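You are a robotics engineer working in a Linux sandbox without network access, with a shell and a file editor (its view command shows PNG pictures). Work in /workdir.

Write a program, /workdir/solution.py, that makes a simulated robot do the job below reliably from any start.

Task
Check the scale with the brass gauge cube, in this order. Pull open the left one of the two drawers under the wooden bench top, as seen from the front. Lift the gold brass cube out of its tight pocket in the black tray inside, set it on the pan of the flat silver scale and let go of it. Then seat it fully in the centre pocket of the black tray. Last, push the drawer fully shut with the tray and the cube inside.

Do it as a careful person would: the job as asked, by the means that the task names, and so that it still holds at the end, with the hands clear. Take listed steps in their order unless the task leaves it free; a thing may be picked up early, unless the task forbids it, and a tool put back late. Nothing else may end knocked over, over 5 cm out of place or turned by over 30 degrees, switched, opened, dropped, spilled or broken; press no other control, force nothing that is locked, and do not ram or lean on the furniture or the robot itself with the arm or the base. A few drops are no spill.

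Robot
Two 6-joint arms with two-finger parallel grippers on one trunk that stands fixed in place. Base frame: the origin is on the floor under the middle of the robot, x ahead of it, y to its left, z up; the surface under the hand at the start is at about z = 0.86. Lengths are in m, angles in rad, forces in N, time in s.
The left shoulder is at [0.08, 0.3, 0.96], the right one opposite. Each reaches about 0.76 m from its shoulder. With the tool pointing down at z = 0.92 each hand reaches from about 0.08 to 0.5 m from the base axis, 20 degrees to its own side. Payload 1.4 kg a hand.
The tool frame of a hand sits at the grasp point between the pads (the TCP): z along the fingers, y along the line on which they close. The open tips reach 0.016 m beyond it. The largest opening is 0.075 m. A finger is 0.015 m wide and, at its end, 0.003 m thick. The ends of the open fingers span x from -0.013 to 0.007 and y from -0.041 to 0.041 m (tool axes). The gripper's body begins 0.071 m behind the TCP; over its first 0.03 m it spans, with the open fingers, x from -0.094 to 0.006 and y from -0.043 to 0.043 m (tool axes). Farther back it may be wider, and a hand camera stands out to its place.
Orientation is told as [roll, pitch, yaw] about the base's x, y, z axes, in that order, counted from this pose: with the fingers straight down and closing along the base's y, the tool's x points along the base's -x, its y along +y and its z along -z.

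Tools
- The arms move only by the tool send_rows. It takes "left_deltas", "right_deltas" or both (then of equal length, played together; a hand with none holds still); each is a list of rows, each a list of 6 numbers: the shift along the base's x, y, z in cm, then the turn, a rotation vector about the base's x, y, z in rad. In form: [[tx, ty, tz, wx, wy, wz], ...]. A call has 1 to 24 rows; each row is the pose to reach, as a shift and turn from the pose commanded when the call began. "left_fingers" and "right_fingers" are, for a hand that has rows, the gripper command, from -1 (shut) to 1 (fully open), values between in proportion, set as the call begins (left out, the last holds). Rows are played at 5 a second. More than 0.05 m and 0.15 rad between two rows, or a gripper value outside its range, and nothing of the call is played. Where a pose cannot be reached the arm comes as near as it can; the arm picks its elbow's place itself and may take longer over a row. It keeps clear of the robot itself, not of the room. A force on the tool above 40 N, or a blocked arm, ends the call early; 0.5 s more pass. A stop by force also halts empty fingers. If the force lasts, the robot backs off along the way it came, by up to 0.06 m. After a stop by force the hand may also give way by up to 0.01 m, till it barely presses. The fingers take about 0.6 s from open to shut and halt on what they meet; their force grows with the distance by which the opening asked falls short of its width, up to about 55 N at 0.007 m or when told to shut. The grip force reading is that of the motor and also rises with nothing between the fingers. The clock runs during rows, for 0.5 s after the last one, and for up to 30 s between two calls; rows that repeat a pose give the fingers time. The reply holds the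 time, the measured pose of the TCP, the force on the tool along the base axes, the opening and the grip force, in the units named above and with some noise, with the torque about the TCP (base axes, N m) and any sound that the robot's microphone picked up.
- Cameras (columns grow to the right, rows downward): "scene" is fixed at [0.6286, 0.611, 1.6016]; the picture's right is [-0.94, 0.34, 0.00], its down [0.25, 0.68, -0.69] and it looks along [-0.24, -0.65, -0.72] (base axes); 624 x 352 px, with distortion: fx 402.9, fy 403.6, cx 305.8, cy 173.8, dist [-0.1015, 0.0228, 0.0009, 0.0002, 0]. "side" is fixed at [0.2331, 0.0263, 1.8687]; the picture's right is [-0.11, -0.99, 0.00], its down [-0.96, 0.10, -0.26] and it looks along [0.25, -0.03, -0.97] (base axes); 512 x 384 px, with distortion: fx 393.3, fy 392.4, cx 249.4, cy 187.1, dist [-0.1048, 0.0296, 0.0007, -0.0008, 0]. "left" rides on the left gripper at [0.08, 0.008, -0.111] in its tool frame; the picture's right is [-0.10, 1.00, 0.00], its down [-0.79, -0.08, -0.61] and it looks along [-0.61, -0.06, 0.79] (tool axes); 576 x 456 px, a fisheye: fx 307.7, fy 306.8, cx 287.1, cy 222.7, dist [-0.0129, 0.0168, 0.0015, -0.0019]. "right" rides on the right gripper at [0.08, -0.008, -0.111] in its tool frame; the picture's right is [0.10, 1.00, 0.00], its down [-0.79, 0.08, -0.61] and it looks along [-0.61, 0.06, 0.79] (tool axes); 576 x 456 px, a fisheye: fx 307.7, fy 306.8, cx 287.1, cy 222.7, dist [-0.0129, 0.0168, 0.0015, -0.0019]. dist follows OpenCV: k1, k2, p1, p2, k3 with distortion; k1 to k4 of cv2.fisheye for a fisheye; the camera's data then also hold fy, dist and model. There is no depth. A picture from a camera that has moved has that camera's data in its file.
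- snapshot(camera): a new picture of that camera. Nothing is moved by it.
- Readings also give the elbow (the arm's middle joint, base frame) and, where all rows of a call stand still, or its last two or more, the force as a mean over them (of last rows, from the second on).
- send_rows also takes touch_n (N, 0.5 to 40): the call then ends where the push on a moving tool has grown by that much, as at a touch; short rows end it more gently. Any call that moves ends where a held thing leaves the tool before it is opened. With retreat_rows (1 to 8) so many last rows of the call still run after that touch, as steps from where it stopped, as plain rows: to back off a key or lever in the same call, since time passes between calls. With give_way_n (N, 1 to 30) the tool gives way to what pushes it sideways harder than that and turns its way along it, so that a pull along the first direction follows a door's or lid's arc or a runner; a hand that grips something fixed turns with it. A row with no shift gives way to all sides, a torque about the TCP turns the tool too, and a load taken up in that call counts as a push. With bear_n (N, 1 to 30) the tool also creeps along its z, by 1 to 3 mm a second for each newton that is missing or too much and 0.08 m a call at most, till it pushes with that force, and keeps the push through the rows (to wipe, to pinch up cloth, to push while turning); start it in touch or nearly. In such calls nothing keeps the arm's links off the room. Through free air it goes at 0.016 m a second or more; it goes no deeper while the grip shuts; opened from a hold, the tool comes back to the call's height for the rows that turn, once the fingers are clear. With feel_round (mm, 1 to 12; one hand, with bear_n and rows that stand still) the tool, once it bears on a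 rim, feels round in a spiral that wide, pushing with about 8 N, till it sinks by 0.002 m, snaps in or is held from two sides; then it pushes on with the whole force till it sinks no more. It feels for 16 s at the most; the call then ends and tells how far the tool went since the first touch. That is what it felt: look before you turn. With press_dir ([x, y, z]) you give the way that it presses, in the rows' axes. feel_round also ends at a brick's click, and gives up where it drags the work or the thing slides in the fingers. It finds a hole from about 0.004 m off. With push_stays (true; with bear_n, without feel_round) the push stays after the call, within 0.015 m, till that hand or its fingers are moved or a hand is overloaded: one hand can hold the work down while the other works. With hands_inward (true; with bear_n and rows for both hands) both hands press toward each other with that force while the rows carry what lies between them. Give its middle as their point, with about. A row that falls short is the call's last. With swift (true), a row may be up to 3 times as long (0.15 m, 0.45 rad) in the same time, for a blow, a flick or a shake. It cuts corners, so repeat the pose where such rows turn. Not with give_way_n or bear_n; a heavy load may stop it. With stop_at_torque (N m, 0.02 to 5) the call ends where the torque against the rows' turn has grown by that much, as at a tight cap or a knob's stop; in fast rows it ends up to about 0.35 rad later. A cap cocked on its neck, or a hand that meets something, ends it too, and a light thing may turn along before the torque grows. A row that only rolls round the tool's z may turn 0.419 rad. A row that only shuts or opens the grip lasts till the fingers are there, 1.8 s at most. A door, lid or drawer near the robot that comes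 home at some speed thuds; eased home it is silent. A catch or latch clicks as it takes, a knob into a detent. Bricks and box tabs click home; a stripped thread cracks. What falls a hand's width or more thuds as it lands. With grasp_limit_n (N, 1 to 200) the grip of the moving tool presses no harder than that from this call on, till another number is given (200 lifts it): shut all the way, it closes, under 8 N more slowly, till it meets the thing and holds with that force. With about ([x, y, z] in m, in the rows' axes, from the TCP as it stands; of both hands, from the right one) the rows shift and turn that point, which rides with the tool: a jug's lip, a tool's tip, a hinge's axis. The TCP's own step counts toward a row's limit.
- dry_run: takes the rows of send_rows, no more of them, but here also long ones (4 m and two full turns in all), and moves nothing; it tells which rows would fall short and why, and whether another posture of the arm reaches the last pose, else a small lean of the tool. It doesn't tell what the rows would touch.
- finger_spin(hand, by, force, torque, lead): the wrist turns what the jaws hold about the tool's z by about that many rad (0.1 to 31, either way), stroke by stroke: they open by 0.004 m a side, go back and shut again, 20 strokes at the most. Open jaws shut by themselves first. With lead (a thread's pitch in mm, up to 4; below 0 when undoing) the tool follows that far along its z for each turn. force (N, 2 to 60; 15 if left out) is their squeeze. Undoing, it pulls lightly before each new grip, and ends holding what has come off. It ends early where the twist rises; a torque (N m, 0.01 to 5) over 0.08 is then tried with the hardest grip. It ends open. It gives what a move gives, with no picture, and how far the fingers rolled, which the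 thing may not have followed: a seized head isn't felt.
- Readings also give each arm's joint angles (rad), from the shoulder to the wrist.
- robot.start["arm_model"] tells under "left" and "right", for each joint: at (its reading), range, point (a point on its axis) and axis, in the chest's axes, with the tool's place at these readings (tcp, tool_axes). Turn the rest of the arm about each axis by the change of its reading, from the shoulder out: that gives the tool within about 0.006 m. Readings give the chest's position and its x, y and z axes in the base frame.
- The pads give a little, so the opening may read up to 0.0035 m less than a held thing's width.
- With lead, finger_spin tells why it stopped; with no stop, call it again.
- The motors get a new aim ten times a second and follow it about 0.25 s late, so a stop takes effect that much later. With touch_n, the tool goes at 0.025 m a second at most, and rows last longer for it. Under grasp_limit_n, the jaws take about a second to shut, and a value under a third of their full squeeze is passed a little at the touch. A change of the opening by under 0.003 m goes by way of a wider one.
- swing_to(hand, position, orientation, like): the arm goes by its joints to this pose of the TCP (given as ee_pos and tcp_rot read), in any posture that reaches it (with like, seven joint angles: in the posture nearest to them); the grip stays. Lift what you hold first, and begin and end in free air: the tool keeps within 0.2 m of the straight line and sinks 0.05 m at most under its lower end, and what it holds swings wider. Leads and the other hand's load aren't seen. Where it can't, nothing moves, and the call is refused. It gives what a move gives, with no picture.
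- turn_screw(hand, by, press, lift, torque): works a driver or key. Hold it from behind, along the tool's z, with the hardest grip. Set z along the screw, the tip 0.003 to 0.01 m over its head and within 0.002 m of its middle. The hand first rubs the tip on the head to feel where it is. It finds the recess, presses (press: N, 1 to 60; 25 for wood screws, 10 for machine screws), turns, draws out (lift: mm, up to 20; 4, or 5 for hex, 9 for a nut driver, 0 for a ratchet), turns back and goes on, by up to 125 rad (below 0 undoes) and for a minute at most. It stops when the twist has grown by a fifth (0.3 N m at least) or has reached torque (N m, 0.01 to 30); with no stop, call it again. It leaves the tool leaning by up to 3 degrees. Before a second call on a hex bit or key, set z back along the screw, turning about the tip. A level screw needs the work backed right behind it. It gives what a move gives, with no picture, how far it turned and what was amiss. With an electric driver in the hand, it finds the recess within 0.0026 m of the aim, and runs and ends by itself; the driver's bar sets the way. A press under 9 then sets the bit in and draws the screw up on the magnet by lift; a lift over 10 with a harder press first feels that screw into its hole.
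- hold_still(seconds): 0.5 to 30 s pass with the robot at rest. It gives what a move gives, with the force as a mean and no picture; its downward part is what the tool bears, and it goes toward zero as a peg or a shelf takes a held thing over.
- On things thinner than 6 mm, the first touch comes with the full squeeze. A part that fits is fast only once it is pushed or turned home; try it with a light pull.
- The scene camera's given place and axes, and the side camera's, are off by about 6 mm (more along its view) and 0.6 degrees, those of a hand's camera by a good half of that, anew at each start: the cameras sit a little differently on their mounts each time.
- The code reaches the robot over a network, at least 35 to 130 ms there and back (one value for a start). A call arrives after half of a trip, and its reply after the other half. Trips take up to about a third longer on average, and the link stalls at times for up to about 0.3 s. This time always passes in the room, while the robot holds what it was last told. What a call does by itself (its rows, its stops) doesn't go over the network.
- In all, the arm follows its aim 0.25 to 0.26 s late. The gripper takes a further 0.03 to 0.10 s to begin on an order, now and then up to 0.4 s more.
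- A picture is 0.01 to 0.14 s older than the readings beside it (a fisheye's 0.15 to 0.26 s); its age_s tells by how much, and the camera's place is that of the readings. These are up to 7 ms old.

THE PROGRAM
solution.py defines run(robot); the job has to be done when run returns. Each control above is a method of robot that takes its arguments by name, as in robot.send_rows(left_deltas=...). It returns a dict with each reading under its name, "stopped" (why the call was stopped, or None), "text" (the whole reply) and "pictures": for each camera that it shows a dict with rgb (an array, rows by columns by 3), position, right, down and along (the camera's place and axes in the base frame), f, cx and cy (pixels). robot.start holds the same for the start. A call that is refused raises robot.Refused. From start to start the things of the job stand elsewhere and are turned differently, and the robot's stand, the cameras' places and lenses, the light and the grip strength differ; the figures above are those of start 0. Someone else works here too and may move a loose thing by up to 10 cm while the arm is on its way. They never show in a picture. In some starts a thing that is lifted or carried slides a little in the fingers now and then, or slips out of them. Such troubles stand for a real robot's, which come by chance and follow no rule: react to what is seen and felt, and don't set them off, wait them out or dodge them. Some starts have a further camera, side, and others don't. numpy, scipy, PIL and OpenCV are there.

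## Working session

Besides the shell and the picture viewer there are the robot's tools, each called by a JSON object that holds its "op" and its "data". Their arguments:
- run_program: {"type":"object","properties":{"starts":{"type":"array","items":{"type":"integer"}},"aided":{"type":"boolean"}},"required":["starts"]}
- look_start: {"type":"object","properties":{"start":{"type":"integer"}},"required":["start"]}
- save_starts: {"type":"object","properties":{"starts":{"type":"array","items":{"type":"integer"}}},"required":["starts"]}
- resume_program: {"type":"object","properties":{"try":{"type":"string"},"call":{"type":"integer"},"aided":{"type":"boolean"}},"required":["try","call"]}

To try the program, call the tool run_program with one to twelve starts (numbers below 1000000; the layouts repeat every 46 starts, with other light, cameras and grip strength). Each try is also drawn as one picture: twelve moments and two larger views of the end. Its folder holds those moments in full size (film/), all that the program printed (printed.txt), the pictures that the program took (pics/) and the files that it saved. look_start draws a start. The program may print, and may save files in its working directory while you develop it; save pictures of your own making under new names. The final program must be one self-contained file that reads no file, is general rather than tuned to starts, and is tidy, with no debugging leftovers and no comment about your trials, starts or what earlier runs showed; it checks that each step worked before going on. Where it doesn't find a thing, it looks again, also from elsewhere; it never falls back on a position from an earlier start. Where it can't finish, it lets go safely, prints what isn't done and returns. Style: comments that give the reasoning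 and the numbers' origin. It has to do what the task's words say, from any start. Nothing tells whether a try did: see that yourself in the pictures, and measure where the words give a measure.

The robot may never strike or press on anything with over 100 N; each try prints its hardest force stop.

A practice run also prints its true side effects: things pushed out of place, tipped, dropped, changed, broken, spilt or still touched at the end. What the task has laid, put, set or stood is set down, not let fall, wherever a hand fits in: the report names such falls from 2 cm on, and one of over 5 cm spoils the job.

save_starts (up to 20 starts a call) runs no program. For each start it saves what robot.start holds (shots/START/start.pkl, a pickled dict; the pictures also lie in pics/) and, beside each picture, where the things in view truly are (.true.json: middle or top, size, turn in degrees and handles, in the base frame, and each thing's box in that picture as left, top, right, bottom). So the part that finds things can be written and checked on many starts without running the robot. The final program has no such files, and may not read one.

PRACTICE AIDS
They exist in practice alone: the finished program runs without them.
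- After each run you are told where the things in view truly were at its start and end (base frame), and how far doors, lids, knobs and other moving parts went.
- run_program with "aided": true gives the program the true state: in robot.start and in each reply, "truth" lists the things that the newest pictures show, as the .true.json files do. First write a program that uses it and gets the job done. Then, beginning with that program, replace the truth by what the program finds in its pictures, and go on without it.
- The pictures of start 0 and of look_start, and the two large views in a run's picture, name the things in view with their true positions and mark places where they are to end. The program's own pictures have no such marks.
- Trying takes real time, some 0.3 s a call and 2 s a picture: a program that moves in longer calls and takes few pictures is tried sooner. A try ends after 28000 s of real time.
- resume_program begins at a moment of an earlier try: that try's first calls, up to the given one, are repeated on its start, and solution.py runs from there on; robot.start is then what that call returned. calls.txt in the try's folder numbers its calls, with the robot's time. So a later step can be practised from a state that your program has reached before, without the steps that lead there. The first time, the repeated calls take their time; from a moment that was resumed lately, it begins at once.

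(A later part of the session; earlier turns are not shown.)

```bash
cd /workdir; cat tools/fin.py tools/ev.py tools/devlog.py build.sh; python tools/ev.py 027_start19 027_start29 027_start15
```

```text
import sys,re,glob
for run in sys.argv[1:]:
  for d in sorted(glob.glob(f'/workdir/runs/{run}_start*')):
    L=open(d+'/log.txt').read().split('\n'); T=[l for l in L if 'TRUE' in l]
    ends=[i for i,l in enumerate(L) if 'Done: set the cube' in l]; pan=[l for l in L[:ends[0]] if 'TRUE' in l][-1].split('rel')[1] if ends else ''
    print(d.split('_')[-1],'pan',re.sub(r'\s+',' ',pan),'| end',re.sub(r'\s+',' ',T[-1].split('rel')[1]) if T else '','| picks',sum(' grip<pick' in l for l in L),'seat looks',sum('snap' in l and '<seat' in l for l in L),'slides',sum('grip<slide' in l for l in L)//2)
import sys,re
for run in sys.argv[1:]:
    print('==',run); n=0; last=None; seen={}
    for l in open(f'/workdir/runs/{run}/log.txt'):
        m=re.match(r'#(\d+) ',l)
        if m: n=int(m.group(1))
        l=re.sub(r'\s+',' ',l).replace('[ ','[').replace(', ',' ').replace('array','').strip()
        if m:
            if ('stopped' in l or 'leaves' in l or 'thud' in l or 'out of reach' in l) and seen.setdefault('s',0)<6: seen['s']+=1; print(re.sub(r' n=\d+ d=\[[^]]*\]| t=[\d.]+|\(the readings.*','',l)[:190])
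        elif l.startswith(('handle','bench','survey','grip cost','PRINT','Trace')) and l!=last and seen.setdefault(l[:9],0)<9: print(n,l[:160]); last=l; seen[l[:9]]+=1

# ---- development only ----
import pickle, inspect, traceback
LOG=[]; TXT=[]; FITS=[]; LAST={}; START_T={}
def note(*a): TXT.append(' '.join(str(x) for x in a))
np.set_printoptions(precision=4,suppress=True,linewidth=250)
def things(r): return {x['name']:x for x in r.get('truth',[])}
def mm(x): return (np.array(x)*1000).round(1)
def true_rel(r):
    T=things(r); LAST.update(T); out=''
    if 'brass cube' in T:
        c=T['brass cube']; t=LAST.get('black sample tray middle centre pocket'); p=LAST.get('parts scale pan')
        ref=t if c['centre'][2]<0.83 else p
        if ref: out+=f" TRUE cube rel {mm(upright(ref.get('top',ref.get('centre')),(ref['yaw']+90)*DEG).local(c['centre']))} yaw {wrapped(c['yaw']-ref['yaw'],90):.1f} "+f"tilt {c.get('tilt')}"
    return out
class Spy:
    def __init__(s,robot): s.r=robot; s.start=robot.start; s.Refused=robot.Refused; s.n=0; s.last=robot.start; LAST.update(things(robot.start)); START_T.update(things(robot.start)); LOG.append(('start','',0,None,robot.start))
    def __getattr__(s,name):
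        f=getattr(s.r,name)
        def g(**kw):
            r=f(**kw); s.n+=1; st=[]; fr=inspect.currentframe().f_back
            while fr and fr.f_code.co_name!='persist': st.append(fr.f_code.co_name); fr=fr.f_back
            tag='<'.join([x for x in st if x not in('g','run','<module>','<lambda>','follow','line','swing','look','w','move_cube','nudge')][:3])
            if name=='snapshot':
                LOG.append((tag,kw['camera'],s.n,s.last,r)); note(f'#{s.n} snap {kw["camera"]} {tag}'+true_rel(r))
            elif name!='dry_run':
                s.last=r; sd='left' if 'left_deltas' in kw or kw.get('hand')=='left' else 'right'; LAST.update(things(r))
                extra=[l for l in r['text'].split('\n') if not l.startswith(('left_','right_','chest','time_s','truth')) and 'joints allow' not in l and 'stops so far' not in l]
                rows=kw.get(sd+'_deltas',[[0]*6]); LOG.append((tag,sd,s.n,kw,r))
                note(f'#{s.n} t={r["time_s"]} {sd[0]} {tag} n={len(rows)} d={np.round(np.array(rows[-1][:3])*10,1)} p={r[sd+"_ee_pos"]} F={r[sd+"_ft_force"]} gap={r[sd+"_finger_gap"]}/{r[sd+"_grip_force"]}',r['stopped'] or '',extra or '')
            return r
        return g
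def _wrap_fit(name):
    f=globals()[name]
    def w(view,*a):
        t0=view.tool; r=f(view,*a); FITS.append((LOG[-1][2],name,a,r,t0,view.tool)); return r
    globals()[name]=w
for _n in ('find_tray','find_scale','find_cube','register_drawer','register_top','register_front','register_handle','register_left_end','register_roughly'): _wrap_fit(_n)
def true_bench():
    d=START_T.get('left inspection bench drawer')
    if d is None: return None
    h=np.array(d['handles'][0] if not isinstance(d['handles'][0],dict) else d['handles'][0]['centre'],float); a=np.array(d['axis'],float)
    return upright([h[0],h[1],0],np.arctan2(-a[1],-a[0]))
def _wrap_job():
    tb,sc,lk,sh,sv,bg,sb=Job.take_bearings,Job.spot_cube,Job.look,Job.sight_handle,Job.survey,Job.best_grip,Job.survey_bench
    def rel(job,cube):
        ref=job.room.tray.pose if cube.p[2]<0.83 else job.room.scale.pose and job.room.scale.pose@upright(PAN_MIDDLE)
        if ref is None: return str(mm(cube.p))
        q=ref.inverse()@cube
        return f'{mm(q.p+(UP*POCKET_DEPTH if cube.p[2]<0.83 else 0))} yaw {wrapped(q.yaw,np.pi/2)/DEG:.1f} lean {(q.R[:2,2]/DEG).round(1)}'
    def err(arm):
        B=true_bench()
        return '' if B is None else f'err {mm(arm.tool.p-B.local(arm.pose.p)).round()} yaw {(arm.bench.yaw-B.yaw)/DEG:.1f} lean {(turn_vector(arm.lean)/DEG).round(1)}'
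    def w(job,arm,near,arrived=False):
        b=arm.bench; v,d=tb(job,arm,near,arrived)
        note('   bearings drift',mm(arm.bench.p-b.p),'lean',(turn_vector(arm.lean)/DEG).round(1),{.005:'LOW',.01:'UNSEEN'}.get(d,''),('held '+rel(job,v.tool@job.held)) if job.holder else ''); return v,d
    Job.take_bearings=w
    def w(job,*a):
        c=sc(job,*a); note('   spot',c and rel(job,c)); return c
    Job.spot_cube=w
    def w(job,arm):
        h=job.held; v=lk(job,arm)
        if arm is job.holder and h is not job.held and (np.linalg.norm(h.p-job.held.p)>0.002 or abs(grip_tilt(h)-grip_tilt(job.held))>4*DEG):
            note('   in hand',mm(job.held.p),'tilt',round(np.arctan2(-job.held.R[0,2],-job.held.R[2,2])/DEG,1),'change',mm(job.held.p-h.p),(turn_vector(h.R.T@job.held.R)/DEG).round(1),'')
        return v
    Job.look=w
    def w(job,arm,span):
        r=sh(job,arm,span); note('   handle',err(arm)); return r
    Job.sight_handle=w
    def w(job):
        sb(job); note('   bench',err(job.arms[0]))
    Job.survey_bench=w
    def w(job,*a):
        v=sv(job,*a); R=job.room; note('   survey opening',round(R.opening,3),'true',LAST.get('left inspection bench drawer',{}).get('now'),'tray',R.tray.pose and (mm(R.tray.pose.p[:2]),round(R.tray.pose.yaw/DEG)),'scale',R.scale.pose and mm(R.scale.pose.p[:2]),[err(x) for x in job.arms if not x.parked]); return v
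    Job.survey=w
    def w(job,weighed):
        r=bg(job,weighed); note(f'   grip cost {r[0]:.1f} {r[1].side} heading {wrapped(r[2])/DEG:.0f} tilt {r[3]/DEG:.0f} opening {job.room.opening:.3f}'); return r
    Job.best_grip=w
_wrap_job()
def _plain(x):
    if isinstance(x,Pose): return ('Pose',x.p,x.R)
    if isinstance(x,(tuple,list)): return [_plain(y) for y in x]
    return x
def save():
    pickle.dump(LOG,open('log.pkl','wb')); pickle.dump(_plain(FITS),open('fits.pkl','wb')); open('log.txt','w').write('\n'.join(TXT)+'\n')
_print=print
def print(*a):
    note('PRINT',*a)
    if not str(a[0]).startswith('Done') or 'shut' in a[0]: _print(f'#{LOG[-1][2]}',*a)
_run=run
def run(robot):
    try: _run(Spy(robot))
    except Exception: note(traceback.format_exc()); raise
    finally: save()
cd /workdir; cat src/[0-9][0-9]_*.py > final.py; if [ "$1" = final ]; then cp final.py solution.py; else cat final.py tools/devlog.py > solution.py; fi; python3 -c "import solution"; python3 -m pyflakes final.py 2>/dev/null
== 027_start19
3 bench err [21. -0. 0.] yaw 1.0 lean [0. 0. 0.]
6 handle err [-0. -6. -8.] yaw 1.0 lean [0.5 -0.4 -1.3]
9 handle err [-2. -8. -8.] yaw 1.0 lean [0.7 0.7 -1.2]
19 PRINT Done: open the left drawer.
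21 survey opening 0.33 true 0.33 tray (([-161.5 -235.5]) 1) scale None ['err [-3. 4. 2.] yaw 1.0 lean [-1.9 0.1 -3.7]']
23 survey opening 0.33 true 0.33 tray (([-161.5 -235.5]) 1) scale [131. -186.9] ['err [-7. 2. 1.] yaw 1.0 lean [-0.6 -0.5 -3.2]']
23 grip cost 10.6 right heading -87 tilt 36 opening 0.330
#39 r withdraw<pick p=[0.4372 -0.2857 0.7889] F=[-0.5 0.0 1.3] gap=0.0/0.0 stopped in row 3 (right hand): the held thing left the tool; the commanded pose is now the measured one ['stopped i
40 PRINT Setback: the cube has slipped out of the fingers.
42 survey opening 0.368 true 0.33 tray (([-151.  -246.6]) 2) scale [131. -186.9] ['err [7. -17. -2.] yaw 1.0 lean [0.3 -1.2 -4.3]']
42 grip cost 11.3 right heading 92 tilt 4 opening 0.368
76 grip cost 9.7 right heading 70 tilt 48 opening 0.368
#94 r travel<land<set_down p=[0.5532 -0.1229 0.9124] F=[4.3 0.6 -0.4] gap=0.0/2.1 stopped in row 10 (right hand): the held thing left the tool; the commanded pose is now the measured one ['s
94 PRINT Setback: the cube has slipped out of the fingers.
96 survey opening 0.368 true 0.3299 tray (([-160.2 -238.2]) 2) scale [131. -186.9] ['err [-1. -0. -1.] yaw 1.0 lean [2.1 -1. -1.1]']
96 grip cost 11.5 right heading -48 tilt 8 opening 0.368
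126 grip cost 9.7 right heading -42 tilt 44 opening 0.368
162 PRINT Done: set the cube on the scale.
162 grip cost 5.5 right heading 20 tilt 56 opening 0.368
206 grip cost 0.2 right heading 47 tilt 16 opening 0.368
250 survey opening 0.408 true 0.3298 tray (([-149.6 -235.3]) 4) scale [131. -186.9] ['err [-34. -5. -21.] yaw 1.0 lean [2.4 9.1 -5.5]']
250 grip cost 1.0 right heading 5 tilt 28 opening 0.408
252 PRINT Setback: the tray has been moved.
254 survey opening 0.408 true 0.3298 tray (([-160.1 -236.5]) 4) scale [131. -186.9] ['err [0. -3. -2.] yaw 1.0 lean [0.1 -0.5 -4.6]']
254 grip cost 0.0 right heading 94 tilt 8 opening 0.408
271 PRINT Setback: the tray has been moved.
296 PRINT Done: seat the cube in the centre pocket.
302 PRINT Done: shut the drawer.
== 027_start29
3 bench err [3. 28. 0.] yaw 1.0 lean [0. 0. 0.]
6 handle err [-7. 7. 5.] yaw 1.0 lean [-0.1 0.8 -2. ]
9 handle err [-6. 6. 9.] yaw 1.0 lean [0.7 1.4 -1.9]
17 PRINT Done: open the left drawer.
19 survey opening 0.332 true 0.34 tray (([-2.1 -140.9]) -1) scale None ['err [7. 9. -4.] yaw 1.0 lean [0.7 2.7 -0.9]']
22 survey opening 0.332 true 0.34 tray (([-2.1 -140.9]) -1) scale [128.9 -171.7] ['err [-4. 5. 8.] yaw 1.0 lean [0.4 1.4 -0. ]']
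22 grip cost 1156.6 right heading -3 tilt 52 opening 0.332
22 grip cost 15.4 right heading -3 tilt 36 opening 0.378
22 grip cost 2649.4 right heading -3 tilt 64 opening 0.282
22 grip cost 3450.6 right heading -3 tilt 68 opening 0.232
32 survey opening 0.367 true 0.375 tray (([-43.  -148.8]) 0) scale [128.9 -171.7] ['err [2. 3. 2.] yaw 1.0 lean [2. 0.8 -0. ]']
32 grip cost 17.0 right heading 2 tilt 40 opening 0.367
64 PRINT Done: set the cube on the scale.
64 grip cost 16.1 right heading 29 tilt 36 opening 0.367
64 grip cost 15.8 right heading 29 tilt 36 opening 0.368
64 grip cost 1233.5 right heading 29 tilt 48 opening 0.317
64 grip cost 1416.6 right heading 29 tilt 36 opening 0.267
111 survey opening 0.367 true 0.375 tray (([-45.7 -153.3]) -1) scale [128.9 -171.7] ['err [-2. -2. 2.] yaw 1.0 lean [2.1 1.8 -0.9]']
122 survey opening 0.375 true 0.3798 tray (([-47.6 -154.1]) -1) scale [128.9 -171.7] ['err [-0. -4. -3.] yaw 1.0 lean [2.6 2.7 -0.3]']
194 survey opening 0.375 true 0.3797 tray (([-54.3 -158.5]) -2) scale [128.9 -171.7] ['err [-2. -3. 1.] yaw 1.0 lean [2.3 2.2 -0.8]']
238 survey opening 0.369 true 0.3798 tray (([-50.4 -166.3]) -2) scale [128.9 -171.7] ['err [3. -8. -4.] yaw 1.0 lean [2.9 2.4 0.3]']
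279 PRINT Done: seat the cube in the centre pocket.
287 PRINT Done: shut the drawer.
== 027_start15
3 bench err [-4. -12. 0.] yaw 0.5 lean [0. 0. 0.]
6 handle err [2. 41. -13.] yaw 0.5 lean [0.7 -2. -0.1]
8 handle err [2. 39. -13.] yaw 0.5 lean [0.1 -2.5 0.1]
11 handle err [4. 41. -13.] yaw 0.5 lean [0.6 -2.2 -0.3]
18 PRINT Done: open the left drawer.
20 survey opening 0.42 true 0.4274 tray (([-66.5 -147.7]) 0) scale None ['err [-0. 10. -4.] yaw 0.5 lean [-0.9 -3.1 -1.4]']
22 survey opening 0.42 true 0.4274 tray (([-66.5 -147.7]) 0) scale [126.7 -177.5] ['err [-2. 8. -8.] yaw 0.5 lean [-1.1 -3.1 -1.4]']
22 grip cost 15.2 right heading -3 tilt 44 opening 0.420
22 grip cost 5.6 right heading -3 tilt 40 opening 0.443
22 grip cost 58.4 right heading -3 tilt 52 opening 0.370
22 grip cost 2445.5 right heading -3 tilt 60 opening 0.320
30 PRINT Setback: the fingers missed the drawer's rim.
34 survey opening 0.42 true 0.4278 tray (([-66.8 -145.2]) 0) scale [126.7 -177.5] ['err [-3. 1. -0.] yaw 0.5 lean [2. -0.1 -1. ]']
34 grip cost 15.6 right heading 1 tilt 48 opening 0.420
34 grip cost 6.7 right heading 1 tilt 44 opening 0.443
34 grip cost 61.8 right heading 1 tilt 48 opening 0.370
34 grip cost 2456.1 right heading 1 tilt 60 opening 0.320
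46 survey opening 0.439 true 0.445 tray (([-82.7 -147.1]) 2) scale [126.7 -177.5] ['err [-2. -6. -6.] yaw 0.5 lean [-1.5 -1.7 -3.9]']
46 grip cost 10.5 right heading -2 tilt 44 opening 0.439
85 PRINT Done: set the cube on the scale.
129 PRINT Done: seat the cube in the centre pocket.
#135 l press<shut_drawer p=[0.626 -0.1491 0.7935] F=[-0.5 0.2 0.3] gap=0.0/0.0 stopped in row 4 (left hand): the force on the tool passed its limit at 44 N 
#136 l press<shut_drawer p=[0.626 -0.1492 0.7934] F=[-1.5 0.2 0.1] gap=0.0/0.4 stopped in row 4 (left hand): the force on the tool passed its limit at 40 N 
137 PRINT Done: shut the drawer.
```

```bash
cd /workdir; awk '/^#206 /,/^#297 /' runs/027_start19/log.txt | grep -v "settle<\|lift<\|travel<" | cut -c1-210
```

```text
#206 snap right take_bearings<release<set_down TRUE cube rel [ 47.2 175.5   4. ] yaw -43.0 tilt 0
   bearings drift [0. 0. 0.] lean [ 2.9 -1.2 -1.3] LOW 
   spot [ 49.  176.9   6.2] yaw -44.2 lean [-0.7  0.6]
   grip cost 0.2 right heading 47 tilt 16 opening 0.368
#208 snap right take_bearings<pick TRUE cube rel [ 47.2 175.5   4. ] yaw -43.0 tilt 0
   bearings drift [0. 0. 0.] lean [ 2.9 -1.2 -1.3] UNSEEN 
   spot [ 44.5 170.9   5.3] yaw -44.2 lean [-0.7  0.5]
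#210 snap right take_bearings<pick TRUE cube rel [ 47.2 175.5   4. ] yaw -43.0 tilt 0
   bearings drift [0. 0. 0.] lean [ 2.9 -1.2 -1.3] LOW 
   spot [ 45.6 172.9   4.9] yaw -44.2 lean [-0.1 -0.1]
#212 snap right take_bearings<pick TRUE cube rel [ 47.2 175.5   4. ] yaw -43.0 tilt 0
   bearings drift [0. 0. 0.] lean [ 2.9 -1.2 -1.3] LOW 
   spot [ 44.6 175.2   5.4] yaw -43.3 lean [-0.5 -0.3]
#216 snap right take_bearings<pick TRUE cube rel [ 47.2 175.5   4. ] yaw -43.0 tilt 0
   bearings drift [0. 0. 0.] lean [ 2.9 -1.2 -1.3] LOW 
   spot [ 44.6 176.3   6.3] yaw -43.7 lean [-0.4 -0.2]
#217 t=359.7 r grip<pick n=8 d=[0. 0. 0.] p=[0.5045, -0.0764, 0.7408] F=[-2.0, -1.2, 1.8] gap=0.0246/35.6  
#222 t=365.2 r pick n=3 d=[ 0.  0. 20.] p=[0.5059, -0.0759, 0.7674] F=[-0.7, 0.2, -3.2] gap=0.0246/35.4  
#223 t=366.9 r withdraw<pick n=5 d=[-5.  -5.8 44.4] p=[0.5021, -0.0798, 0.8121] F=[0.0, -0.2, -3.8] gap=0.0246/36.2  
#224 snap right pick TRUE cube rel [ 43.1 174.6  74. ] yaw -43.0 tilt 0
#226 snap right take_bearings<land<seat TRUE cube rel [-303.  -50.  -36.] yaw -1.0 tilt 16
   bearings drift [0.9 2.  3.8] lean [-3.1  0.  -1.2]  held [-316.   -50.8  -39. ] yaw -1.4 lean [-9.5  7.1]
#229 snap right take_bearings<land<seat TRUE cube rel [ 1.  1. 68.] yaw -3.0 tilt 24
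   bearings drift [-2.7 -1.5 -2.2] lean [-2.6 -0.1 -1.3]  held [-0.8 -2.  66.1] yaw -1.3 lean [-10.   15.9]
#231 snap right take_bearings<land<seat TRUE cube rel [ 6.1  2.8 47. ] yaw -3.0 tilt 24
   bearings drift [-1.7 -4.  -1.1] lean [ 0.  -0.8 -1.5]  held [ 5.5  2.  46.6] yaw -0.7 lean [-9.5 18. ]
#234 t=383.7 r press<land<seat n=6 d=[0. 0. 0.] p=[0.4682, -0.2554, 0.7513] F=[-2.5, 0.9, 4.6] gap=0.0246/35.5  
#235 t=385.6 r press<land<seat n=6 d=[0. 0. 0.] p=[0.4684, -0.2553, 0.751] F=[-2.1, -0.5, 5.5] gap=0.0246/35.6  
#236 t=387.0 r seat<set_down n=4 d=[-8.4  7.6  0. ] p=[0.4675, -0.2517, 0.7511] F=[2.3, 0.7, 5.2] gap=0.0246/36.1  
#237 t=388.5 r seat<set_down n=4 d=[-8.4  7.6  0. ] p=[0.4661, -0.2497, 0.7516] F=[5.4, -0.8, 1.8] gap=0.0246/36.0  
#238 t=389.9 r seat<set_down n=4 d=[-8.3  6.6  0. ] p=[0.4612, -0.2427, 0.7517] F=[3.7, -1.3, 2.7] gap=0.0246/35.4  
#239 t=391.0 r seat<set_down n=2 d=[-4.9 -0.2  0. ] p=[0.4591, -0.2414, 0.7518] F=[4.7, -0.9, 2.3] gap=0.0246/35.7  
#240 t=391.9 r seat<set_down n=1 d=[-2.9 -0.1  0. ] p=[0.4576, -0.2412, 0.7518] F=[4.6, -0.6, 2.1] gap=0.0246/36.6  
#241 t=392.7 r seat<set_down n=1 d=[-1.4 -0.1  0. ] p=[0.4572, -0.2409, 0.7517] F=[5.6, 0.7, 2.2] gap=0.0246/36.1  
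#242 t=394.8 r grip<release<seat n=6 d=[0. 0. 0.] p=[0.4492, -0.2409, 0.7478] F=[1.0, -1.2, 1.4] gap=0.0454/0.1  
#246 t=399.4 r withdraw<release<seat n=3 d=[-2.7  0.1 20.8] p=[0.4441, -0.2332, 0.78] F=[2.4, -0.8, -2.9] gap=0.0456/0.0  
#247 snap right take_bearings<release<seat TRUE cube rel [-1.  1. 12.] yaw 1.0 tilt 0
   bearings drift [-6.   2.8  1.1] lean [ 1.3 -1.4 -1.7]  
#248 t=402.4 r withdraw<seat<set_down n=6 d=[-7.9  0.3 59.5] p=[0.4335, -0.233, 0.8381] F=[-0.2, -0.2, -2.3] gap=0.0456/0.1  
#250 snap right survey<find_missing TRUE cube rel [-1.  1. 12.] yaw 1.0 tilt 0
   spot [-19.6   1.3  11.5] yaw 1.0 lean [-3.   0.2]
   survey opening 0.408 true 0.3298 tray (array([-149.6, -235.3]), 4) scale [ 131.  -186.9] ['err [-34.  -5. -21.] yaw 1.0 lean [ 2.4  9.1 -5.5]']
   grip cost 1.0 right heading 5 tilt 28 opening 0.408
#252 snap right take_bearings<pick TRUE cube rel [-1.  1. 12.] yaw 1.0 tilt 0
PRINT Setback: the tray has been moved.
#254 snap right survey<find_missing TRUE cube rel [-1.  1. 12.] yaw 1.0 tilt 0
   spot [ 2.3  7.3 11. ] yaw -0.1 lean [-0.8  0. ]
   survey opening 0.408 true 0.3298 tray (array([-160.1, -236.5]), 4) scale [ 131.  -186.9] ['err [ 0. -3. -2.] yaw 1.0 lean [ 0.1 -0.5 -4.6]']
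   grip cost 0.0 right heading 94 tilt 8 opening 0.408
#256 snap right take_bearings<pick TRUE cube rel [-1.  1. 12.] yaw 1.0 tilt 0
   bearings drift [ 2.1 -2.8  1. ] lean [-1.5  1.3 -3.2]  
   spot [-2.5  0.6 11.9] yaw 0.1 lean [-0.9  0.3]
#258 snap right take_bearings<pick TRUE cube rel [-1.  1. 12.] yaw 1.0 tilt 0
   bearings drift [-4.  -2.9 -0.6] lean [-1.   0.2 -3.7]  
   spot [-2.5  1.2 12.3] yaw 1.0 lean [-0.2 -0.3]
#260 snap right take_bearings<pick TRUE cube rel [-1.  1. 12.] yaw 1.0 tilt 0
   bearings drift [-2.5 -1.3 -1.6] lean [ 0.3 -0.6 -4. ]  
   spot [-1.2  1.4 12.6] yaw 1.6 lean [-0.1 -1. ]
#262 snap right take_bearings<pick TRUE cube rel [-1.  1. 12.] yaw 1.0 tilt 0
   bearings drift [-1.   0.   0.4] lean [ 0.4 -1.1 -3.9]  
   spot [-0.8  1.2 12.6] yaw 1.7 lean [ 0.1 -1.4]
#263 t=434.2 r grip<pick n=8 d=[0. 0. 0.] p=[0.4603, -0.2584, 0.7419] F=[-3.2, -0.1, 0.9] gap=0.0248/35.7  
#267 t=438.7 r pick n=3 d=[ 0.  0. 20.] p=[0.4602, -0.2585, 0.7671] F=[2.7, 1.2, -5.1] gap=0.0248/35.5  
#268 t=440.3 r withdraw<pick n=5 d=[-0.5 -3.2 44.9] p=[0.4608, -0.261, 0.8137] F=[3.2, 1.3, -3.2] gap=0.0248/35.6  
#269 snap right pick TRUE cube rel [-1.1 -2.  83. ] yaw 1.0 tilt 1
   in hand [-3.7  2.8 14.7] tilt 4.8 change [-0.9  2.5  1.7] [ 0.  -2.8  0. ] 
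#271 snap right take_bearings<land<seat TRUE cube rel [-309.  -53.  -34.] yaw -1.0 tilt 19
PRINT Setback: the tray has been moved.
#273 snap right take_bearings<land<seat TRUE cube rel [-14.1 -31.5 103. ] yaw -4.0 tilt 21
PRINT Setback: the tray has been moved.
#276 snap right take_bearings<land<seat TRUE cube rel [-304.  -30.  -30.] yaw 6.0 tilt 20
   in hand [-2.3  2.5 17.8] tilt 8.6 change [ 0.6 -0.2  4.1] [0.  4.3 0. ] 
   bearings drift [ 8.  -5.5 -3.5] lean [ 1. -2. -7.]  held [-314.2  -27.1  -29.7] yaw 8.6 lean [11.6 14.8]
#278 snap right take_bearings<land<seat TRUE cube rel [ 1.2  6.  67. ] yaw 3.0 tilt 20
   in hand [-2.   2.4 17.6] tilt 4.2 change [ 0.4 -0.  -0.2] [ 0.  -4.4  0. ] 
   bearings drift [-0.3  0.7  0.2] lean [ 0.8 -1.9 -7.1]  held [ 1.4  7.  67.7] yaw 1.5 lean [10.6 19. ]
#281 snap right take_bearings<land<seat TRUE cube rel [-3.1 -2.9 41. ] yaw 3.0 tilt 17
   bearings drift [-1.   0.2  0.4] lean [ 0.9 -1.7 -7.6]  held [-2.8 -2.8 41.3] yaw 2.1 lean [10.3 15.6]
#284 t=473.1 r press<land<seat n=6 d=[0. 0. 0.] p=[0.4617, -0.2493, 0.7485] F=[-1.0, 0.6, 2.7] gap=0.0246/35.7  
#285 t=474.9 r press<land<seat n=6 d=[0. 0. 0.] p=[0.4619, -0.249, 0.7479] F=[-3.1, -0.9, 4.9] gap=0.0246/35.1  
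#286 t=476.4 r seat<set_down n=4 d=[6.8 9.  0. ] p=[0.4632, -0.2463, 0.7477] F=[-7.1, -3.7, 4.7] gap=0.0246/35.1  
#287 t=477.9 r seat<set_down n=4 d=[6.8 9.  0. ] p=[0.4677, -0.2394, 0.748] F=[-5.9, -2.4, 5.8] gap=0.0246/34.7  
#288 t=478.9 r seat<set_down n=2 d=[3.6 3.2 0. ] p=[0.4689, -0.238, 0.7479] F=[-6.4, -3.5, 5.2] gap=0.0246/34.9  
#289 t=479.8 r seat<set_down n=1 d=[2.4 1.8 0. ] p=[0.4712, -0.2365, 0.7477] F=[-5.9, -3.7, 5.9] gap=0.0246/35.5  
#290 t=481.8 r grip<release<seat n=6 d=[0. 0. 0.] p=[0.4764, -0.2304, 0.7419] F=[-3.3, -0.9, 2.5] gap=0.0455/0.3  
#294 t=486.9 r withdraw<release<seat n=4 d=[ 2.4  5.6 33.3] p=[0.4908, -0.2208, 0.7853] F=[0.0, -0.8, -3.0] gap=0.0456/0.2  
#295 snap right take_bearings<release<seat TRUE cube rel [ 0.  1. 12.] yaw 0.0 tilt 0
   bearings drift [5.  2.9 1.5] lean [ 1.1 -1.6 -6.8]  
#296 t=490.1 r withdraw<seat<set_down n=7 d=[ 3.6  9.9 59.1] p=[0.4956, -0.2115, 0.846] F=[-0.2, -0.7, -3.1] gap=0.0456/0.0  
PRINT Done: seat the cube in the centre pocket.
```

```bash
cd /workdir; awk '/^#80 /,/^#280 /' runs/027_start29/log.txt | grep  "snap\|PRINT\|survey\|bearings\|spot\|seat<" | cut -c1-190
```

```text
#80 snap right take_bearings<pick TRUE cube rel [ 4.9  6.4 12. ] yaw 29.0 tilt 0
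   bearings drift [0. 0. 0.] lean [0.6 0.3 0. ] UNSEEN 
   spot [ 4.8  6.8 14.3] yaw 29.5 lean [-0.8 -0.7]
#88 snap right pick TRUE cube rel [-6.4 -2.1 81. ] yaw 29.0 tilt 0
#90 snap right take_bearings<land<seat TRUE cube rel [-242.5   13.4  -47. ] yaw 2.0 tilt 20
   bearings drift [10.8 11.2 -1.4] lean [ 1.4  0.9 -0.6]  held [-244.8    1.9  -45.5] yaw -0.3 lean [-16.9  -9.1]
#93 snap right take_bearings<land<seat TRUE cube rel [-19.8  -1.4  61. ] yaw 0.0 tilt 22
   bearings drift [ 0.5 -0.1  0.6] lean [ 1.4  1.3 -0.2]  held [-20.6  -1.4  61.8] yaw -2.2 lean [-18.4 -10.5]
#95 snap right take_bearings<land<seat TRUE cube rel [ 1.4  5.7 44. ] yaw 0.0 tilt 21
   bearings drift [ 0.1 -0.7 -0.1] lean [ 1.1  1.2 -0.4]  held [ 2.8  5.9 44.2] yaw -2.2 lean [-21.2 -10.5]
#99 t=168.6 r seat<set_down n=4 d=[-11.3  -0.1   0. ] p=[0.5121, -0.1683, 0.7405] F=[4.2, 1.7, 1.4] gap=0.0244/36.0  
#100 t=169.9 r seat<set_down n=4 d=[-11.3  -0.1   0. ] p=[0.5054, -0.1689, 0.7406] F=[2.9, 1.4, 0.1] gap=0.0244/34.7  
#101 t=171.3 r seat<set_down n=4 d=[-11.3  -0.1   0. ] p=[0.4944, -0.1691, 0.7407] F=[5.0, 1.9, -0.7] gap=0.0244/35.3  
#102 t=172.3 r seat<set_down n=2 d=[-5.4 -2.1  0. ] p=[0.4892, -0.1703, 0.7404] F=[4.4, 0.9, -0.7] gap=0.0244/34.9  
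#108 snap right take_bearings<release<seat TRUE cube rel [-1.4 -1.4 12. ] yaw 0.0 tilt 0
   bearings drift [-6.7  2.9  0.8] lean [ 1.4  1.6 -0.3]  
#109 t=182.3 r withdraw<seat<set_down n=7 d=[-21.8  13.8  54.2] p=[0.4387, -0.1432, 0.8496] F=[2.9, 1.4, -3.6] gap=0.0457/0.0  
#110 t=184.1 r travel<survey<find_missing n=6 d=[ 6.4 30.1 26.9] p=[0.4457, -0.1101, 0.8857] F=[-8.7, -4.8, -1.7] gap=0.0745/0.1  
#111 snap right survey<find_missing TRUE cube rel [-1.4 -1.4 12. ] yaw 0.0 tilt 0
   spot [-1.3 -1.8 12.7] yaw 1.9 lean [-0.6  0.1]
   survey opening 0.367 true 0.375 tray (array([ -45.7, -153.3]), -1) scale [ 128.9 -171.7] ['err [-2. -2.  2.] yaw 1.0 lean [ 2.1  1.8 -0.9]']
#121 t=208.9 r travel<survey<find_missing n=8 d=[ 96.4 196.1 107.5] p=[0.3882, -0.0325, 0.9406] F=[-2.9, -4.1, -1.2] gap=0.0752/0.0  
#122 snap right survey<find_missing<make_room TRUE cube rel [-1.4 -1.4 12. ] yaw 0.0 tilt 0
   spot [-2.  -1.6 11.9] yaw 2.1 lean [-0.9  0.2]
   survey opening 0.375 true 0.3798 tray (array([ -47.6, -154.1]), -1) scale [ 128.9 -171.7] ['err [-0. -4. -3.] yaw 1.0 lean [ 2.6  2.7 -0.3]']
#124 snap right take_bearings<pick TRUE cube rel [-1.4 -1.4 12. ] yaw 0.0 tilt 0
   bearings drift [-5.3 -3.1 -7.2] lean [ 1.6  1.5 -0.9]  
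   spot [ 0.1 -1.3 12.1] yaw 1.0 lean [-2.5  0.3]
#126 snap right take_bearings<pick TRUE cube rel [-1.4 -1.4 12. ] yaw 0.0 tilt 0
   bearings drift [-0.1  0.  -0.4] lean [ 1.4  1.4 -0.9]  
   spot [ 2.3 -1.5 11.3] yaw -1.9 lean [-2.   1.3]
#128 snap right take_bearings<pick TRUE cube rel [-1.4 -1.4 12. ] yaw 0.0 tilt 0
   bearings drift [ 0.9 -0.2 -0.3] lean [ 1.2  1.8 -1.2]  
   spot [ 3.7 -1.4 12.8] yaw -1.1 lean [0.7 0.9]
#131 snap right take_bearings<pick TRUE cube rel [-1.4 -1.4 12. ] yaw 0.0 tilt 0
   bearings drift [0. 0. 0.] lean [ 1.2  1.8 -1.2] LOW 
   spot [ 4.3 -1.3 12.9] yaw 3.3 lean [2.  0.5]
#139 snap right pick TRUE cube rel [-16.3   3.3  79. ] yaw 1.0 tilt 2
#141 snap right take_bearings<land<set_down TRUE cube rel [-132.6  -17.9  111. ] yaw -37.0 tilt 9
   bearings drift [2.8 8.1 1.3] lean [1.2 0.4 0.7]  held [-135.9  -17.9  113.7] yaw -36.0 lean [8.5 9.4]
#143 snap right take_bearings<land<set_down TRUE cube rel [-128.1    7.    54. ] yaw -33.0 tilt 6
   bearings drift [0. 0. 0.] lean [1.2 0.4 0.7] LOW held [-131.     7.1   55.7] yaw -32.7 lean [5.3 7.3]
#145 snap right take_bearings<land<set_down TRUE cube rel [-120.    25.5   31. ] yaw -33.0 tilt 7
   bearings drift [0. 0. 0.] lean [1.2 0.4 0.7] LOW held [-119.6   25.6   32.5] yaw -32.6 lean [5.  8.1]
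#154 snap right take_bearings<release<set_down TRUE cube rel [-116.7   39.     4. ] yaw -33.0 tilt 0
   bearings drift [0. 0. 0.] lean [1.2 0.4 0.7] LOW 
   spot [-117.7   40.1    4.7] yaw -32.4 lean [-0.6 -0.9]
#156 snap right take_bearings<pick TRUE cube rel [-116.7   39.     4. ] yaw -33.0 tilt 0
   bearings drift [ 1.  -1.3 -0.3] lean [1.2 1.1 0.1]  
   spot [-117.3   39.9    3.6] yaw -32.2 lean [-1.  -1.6]
#158 snap right take_bearings<pick TRUE cube rel [-116.7   39.     4. ] yaw -33.0 tilt 0
   bearings drift [0. 0. 0.] lean [1.2 1.1 0.1] LOW 
   spot [-117.    40.1    4.1] yaw -33.0 lean [-0.7 -1.1]
#160 snap right take_bearings<pick TRUE cube rel [-116.7   39.     4. ] yaw -33.0 tilt 0
   bearings drift [0. 0. 0.] lean [1.2 1.1 0.1] LOW 
   spot [-116.7   39.8    4.5] yaw -32.6 lean [-1.3 -1.7]
#163 snap right take_bearings<pick TRUE cube rel [-116.7   39.     4. ] yaw -33.0 tilt 0
   bearings drift [0. 0. 0.] lean [1.2 1.1 0.1] LOW 
   spot [-117.4   39.8    5. ] yaw -32.5 lean [-1.2 -1.9]
#170 snap right pick TRUE cube rel [-120.1   34.    77. ] yaw -32.0 tilt 1
#172 snap right take_bearings<land<seat TRUE cube rel [-246.8   31.8  -38. ] yaw 1.0 tilt 17
   bearings drift [-2.5 -3.9 -0.1] lean [1.1 1.5 0.1]  held [-243.9   18.6  -37.2] yaw -1.7 lean [-13.7 -10.6]
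#174 snap right take_bearings<land<seat TRUE cube rel [-19.9   3.9  63. ] yaw 1.0 tilt 18
   bearings drift [-0.2 -0.9  0.2] lean [1.4 1.5 0. ]  held [-19.7   3.   63.1] yaw -1.7 lean [-15.4 -10.5]
#177 snap right take_bearings<land<seat TRUE cube rel [ 4.2  4.3 42. ] yaw 1.0 tilt 19
   bearings drift [ 0.2  0.7 -0.2] lean [ 1.2  1.3 -0.4]  held [ 5.4  4.1 42.3] yaw -1.3 lean [-17.9 -10.8]
#181 t=300.4 r seat<set_down n=4 d=[-11.3  -0.    0. ] p=[0.5051, -0.1647, 0.7416] F=[2.8, 1.7, 1.1] gap=0.0248/34.8  
#182 t=301.8 r seat<set_down n=4 d=[-11.3  -0.    0. ] p=[0.4984, -0.1652, 0.7417] F=[5.9, 1.0, -1.1] gap=0.0248/35.1  
#183 t=303.1 r seat<set_down n=4 d=[-10.8  -0.6   0. ] p=[0.4878, -0.166, 0.7417] F=[4.5, 0.7, -0.1] gap=0.0248/35.4  
#184 t=304.1 r seat<set_down n=2 d=[-4.  -3.7  0. ] p=[0.4859, -0.1673, 0.7417] F=[4.8, 1.0, -1.3] gap=0.0248/35.1  
#185 t=305.1 r seat<set_down n=2 d=[-2.2 -2.2  0. ] p=[0.4825, -0.1695, 0.7414] F=[2.8, 0.7, 0.7] gap=0.0248/35.3  
#191 snap right take_bearings<release<seat TRUE cube rel [-1.4 -1.5 12. ] yaw 0.0 tilt 0
   bearings drift [-7.8  2.5  0.5] lean [ 1.2  1.2 -0.8]  
#192 t=314.9 r withdraw<seat<set_down n=7 d=[-21.1  13.3  54.6] p=[0.4332, -0.1453, 0.8493] F=[1.1, -0.5, -2.0] gap=0.0457/0.0  
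#193 t=316.9 r travel<survey<find_missing n=6 d=[-23.   14.4  26.7] p=[0.4113, -0.1281, 0.8862] F=[-6.3, -2.5, -1.1] gap=0.0747/0.0  
#194 snap right survey<find_missing TRUE cube rel [-1.4 -1.5 12. ] yaw 0.0 tilt 0
   spot [-1.4 -0.9 12.1] yaw 2.0 lean [-0.6 -0.1]
   survey opening 0.375 true 0.3797 tray (array([ -54.3, -158.5]), -2) scale [ 128.9 -171.7] ['err [-2. -3.  1.] yaw 1.0 lean [ 2.3  2.2 -0.8]']
#196 snap right take_bearings<pick TRUE cube rel [-1.4 -1.5 12. ] yaw 0.0 tilt 0
   bearings drift [-1.9  2.5 -2.9] lean [ 1.   2.2 -0.3]  
   spot [ 0.8 -2.1 11.9] yaw -1.4 lean [-2.2  0.6]
#198 snap right take_bearings<pick TRUE cube rel [-1.4 -1.5 12. ] yaw 0.0 tilt 0
   bearings drift [-0.9 -4.3 -0.5] lean [ 1.6  1.1 -0.4]  
   spot [ 0.8 -1.3 11.8] yaw 1.3 lean [-2.   0.2]
#200 snap right take_bearings<pick TRUE cube rel [-1.4 -1.5 12. ] yaw 0.0 tilt 0
   bearings drift [0.8 0.3 0. ] lean [ 1.3  1.6 -0.6]  
   spot [-3.2 -1.8 12.8] yaw 1.1 lean [-0.8  0.2]
#203 snap right take_bearings<pick TRUE cube rel [-1.4 -1.5 12. ] yaw 0.0 tilt 0
   bearings drift [-0.2  0.  -0. ] lean [ 1.3  1.4 -0.5]  
   spot [ 4.2 -1.7 12.6] yaw -2.8 lean [1.  1.2]
#205 snap right take_bearings<pick TRUE cube rel [-1.4 -1.5 12. ] yaw 0.0 tilt 0
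   bearings drift [ 0.2 -0.2 -0.2] lean [ 1.2  1.8 -1. ]  
   spot [ 2.7 -1.4 13.2] yaw 1.3 lean [0.9 0.4]
#212 snap right pick TRUE cube rel [-16.3   0.1  79. ] yaw 2.0 tilt 1
#214 snap right take_bearings<land<set_down TRUE cube rel [-77.2  82.9 109. ] yaw -22.0 tilt 6
   bearings drift [7.8 4.8 4.3] lean [ 1.1  2.  -0.2]  held [-80.   79.8 109.1] yaw -21.5 lean [2.7 2.1]
#216 snap right take_bearings<land<set_down TRUE cube rel [-68.9 108.   51. ] yaw -20.0 tilt 5
   bearings drift [0. 0. 0.] lean [ 1.1  2.  -0.2] LOW held [-70.6 104.8  49.3] yaw -19.8 lean [ 3.7 10.1]
#219 snap right take_bearings<land<set_down TRUE cube rel [-61.1 129.5  30. ] yaw -21.0 tilt 3
   bearings drift [0. 0. 0.] lean [ 1.1  2.  -0.2] LOW held [-62.5 126.7  30.2] yaw -20.1 lean [0.7 1.8]
#228 snap right take_bearings<release<set_down TRUE cube rel [-58.4 133.8   4. ] yaw -21.0 tilt 0
   bearings drift [0. 0. 0.] lean [ 1.1  2.  -0.2] LOW 
   spot [-60.1 135.2   4.4] yaw -19.0 lean [-0.9 -1.8]
#237 t=395.8 r travel<survey<find_missing n=7 d=[103.8 194.  105.4] p=[0.3941, -0.0282, 0.941] F=[0.2, -1.0, 1.4] gap=0.0746/0.1  
#238 snap right survey<find_missing<make_room TRUE cube rel [-58.4 133.8   4. ] yaw -21.0 tilt 0
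   spot [-58.2 132.    3.4] yaw -21.5 lean [-0.1 -0.5]
   survey opening 0.369 true 0.3798 tray (array([ -50.4, -166.3]), -2) scale [ 128.9 -171.7] ['err [ 3. -8. -4.] yaw 1.0 lean [2.9 2.4 0.3]']
#240 snap right take_bearings<pick TRUE cube rel [-58.4 133.8   4. ] yaw -21.0 tilt 0
   bearings drift [-11.7  -1.4   8.2] lean [4.3 0.4 2.3]  
   spot [-49.2 137.4  -6.7] yaw -20.6 lean [-0.7 -1. ]
#242 snap right take_bearings<pick TRUE cube rel [-58.4 133.8   4. ] yaw -21.0 tilt 0
   bearings drift [0. 0. 0.] lean [4.3 0.4 2.3] LOW 
   spot [-50.5 140.4  -8. ] yaw -20.8 lean [-0.8 -0.7]
#245 snap right take_bearings<pick TRUE cube rel [-58.4 133.8   4. ] yaw -21.0 tilt 0
   bearings drift [0. 0. 0.] lean [4.3 0.4 2.3] LOW 
   spot [-52.5 144.2  -9.1] yaw -20.3 lean [-1.2 -1.1]
#248 snap right take_bearings<pick TRUE cube rel [-58.4 133.8   4. ] yaw -21.0 tilt 0
   bearings drift [0. 0. 0.] lean [4.3 0.4 2.3] LOW 
   spot [-54.9 146.2  -9.2] yaw -19.9 lean [-1.3 -1.2]
#250 snap right take_bearings<pick TRUE cube rel [-58.4 133.8   4. ] yaw -21.0 tilt 0
   bearings drift [0. 0. 0.] lean [4.3 0.4 2.3] LOW 
   spot [-55.2 146.2  -8.8] yaw -19.9 lean [-1.7 -1.3]
#259 snap right pick TRUE cube rel [-63.1 124.4  77. ] yaw -18.0 tilt 2
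#261 snap right take_bearings<land<seat TRUE cube rel [-257.4   12.7  -20. ] yaw 1.0 tilt 16
   bearings drift [ 11.3  -1.  -15.9] lean [2.1 1.4 0.7]  held [-256.3   -4.9  -19.9] yaw -1.0 lean [-11.4 -12.3]
#263 snap right take_bearings<land<seat TRUE cube rel [-16.3   0.1  65. ] yaw 1.0 tilt 16
   bearings drift [ 0.1  2.6 -0.4] lean [1.3 1.5 0.2]  held [-17.3  -0.9  65.6] yaw -1.1 lean [-14.1 -10.8]
#265 snap right take_bearings<land<seat TRUE cube rel [ 4.8  3.7 43. ] yaw 0.0 tilt 17
   bearings drift [ 0.2 -0.3  0.2] lean [ 1.3  1.3 -0.1]  held [ 6.1  2.8 43.3] yaw -1.8 lean [-16.1 -10.5]
#269 t=441.1 r seat<set_down n=4 d=[-11.3   0.2   0. ] p=[0.4983, -0.1667, 0.7414] F=[2.8, 1.2, 1.7] gap=0.0247/34.7  
#270 t=442.4 r seat<set_down n=4 d=[-11.3   0.2   0. ] p=[0.4913, -0.1663, 0.7418] F=[2.9, 1.2, -0.3] gap=0.0247/35.0  
#271 t=443.8 r seat<set_down n=4 d=[-11.3   0.2   0. ] p=[0.4807, -0.1668, 0.7416] F=[3.4, 0.9, -1.5] gap=0.0247/35.1  
#272 t=444.7 r seat<set_down n=2 d=[-5.4 -2.   0. ] p=[0.4748, -0.168, 0.7418] F=[4.5, 0.8, 0.3] gap=0.0247/34.6  
#278 snap right take_bearings<release<seat TRUE cube rel [-0.7 -0.7 12. ] yaw 1.0 tilt 0
   bearings drift [-5.4  2.6  0.1] lean [ 1.3  1.8 -0.5]  
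#279 t=454.4 r withdraw<seat<set_down n=6 d=[-21.2  14.2  54.3] p=[0.427, -0.139, 0.8515] F=[-0.2, 0.1, -3.2] gap=0.0457/0.1  
PRINT Done: seat the cube in the centre pocket.
```

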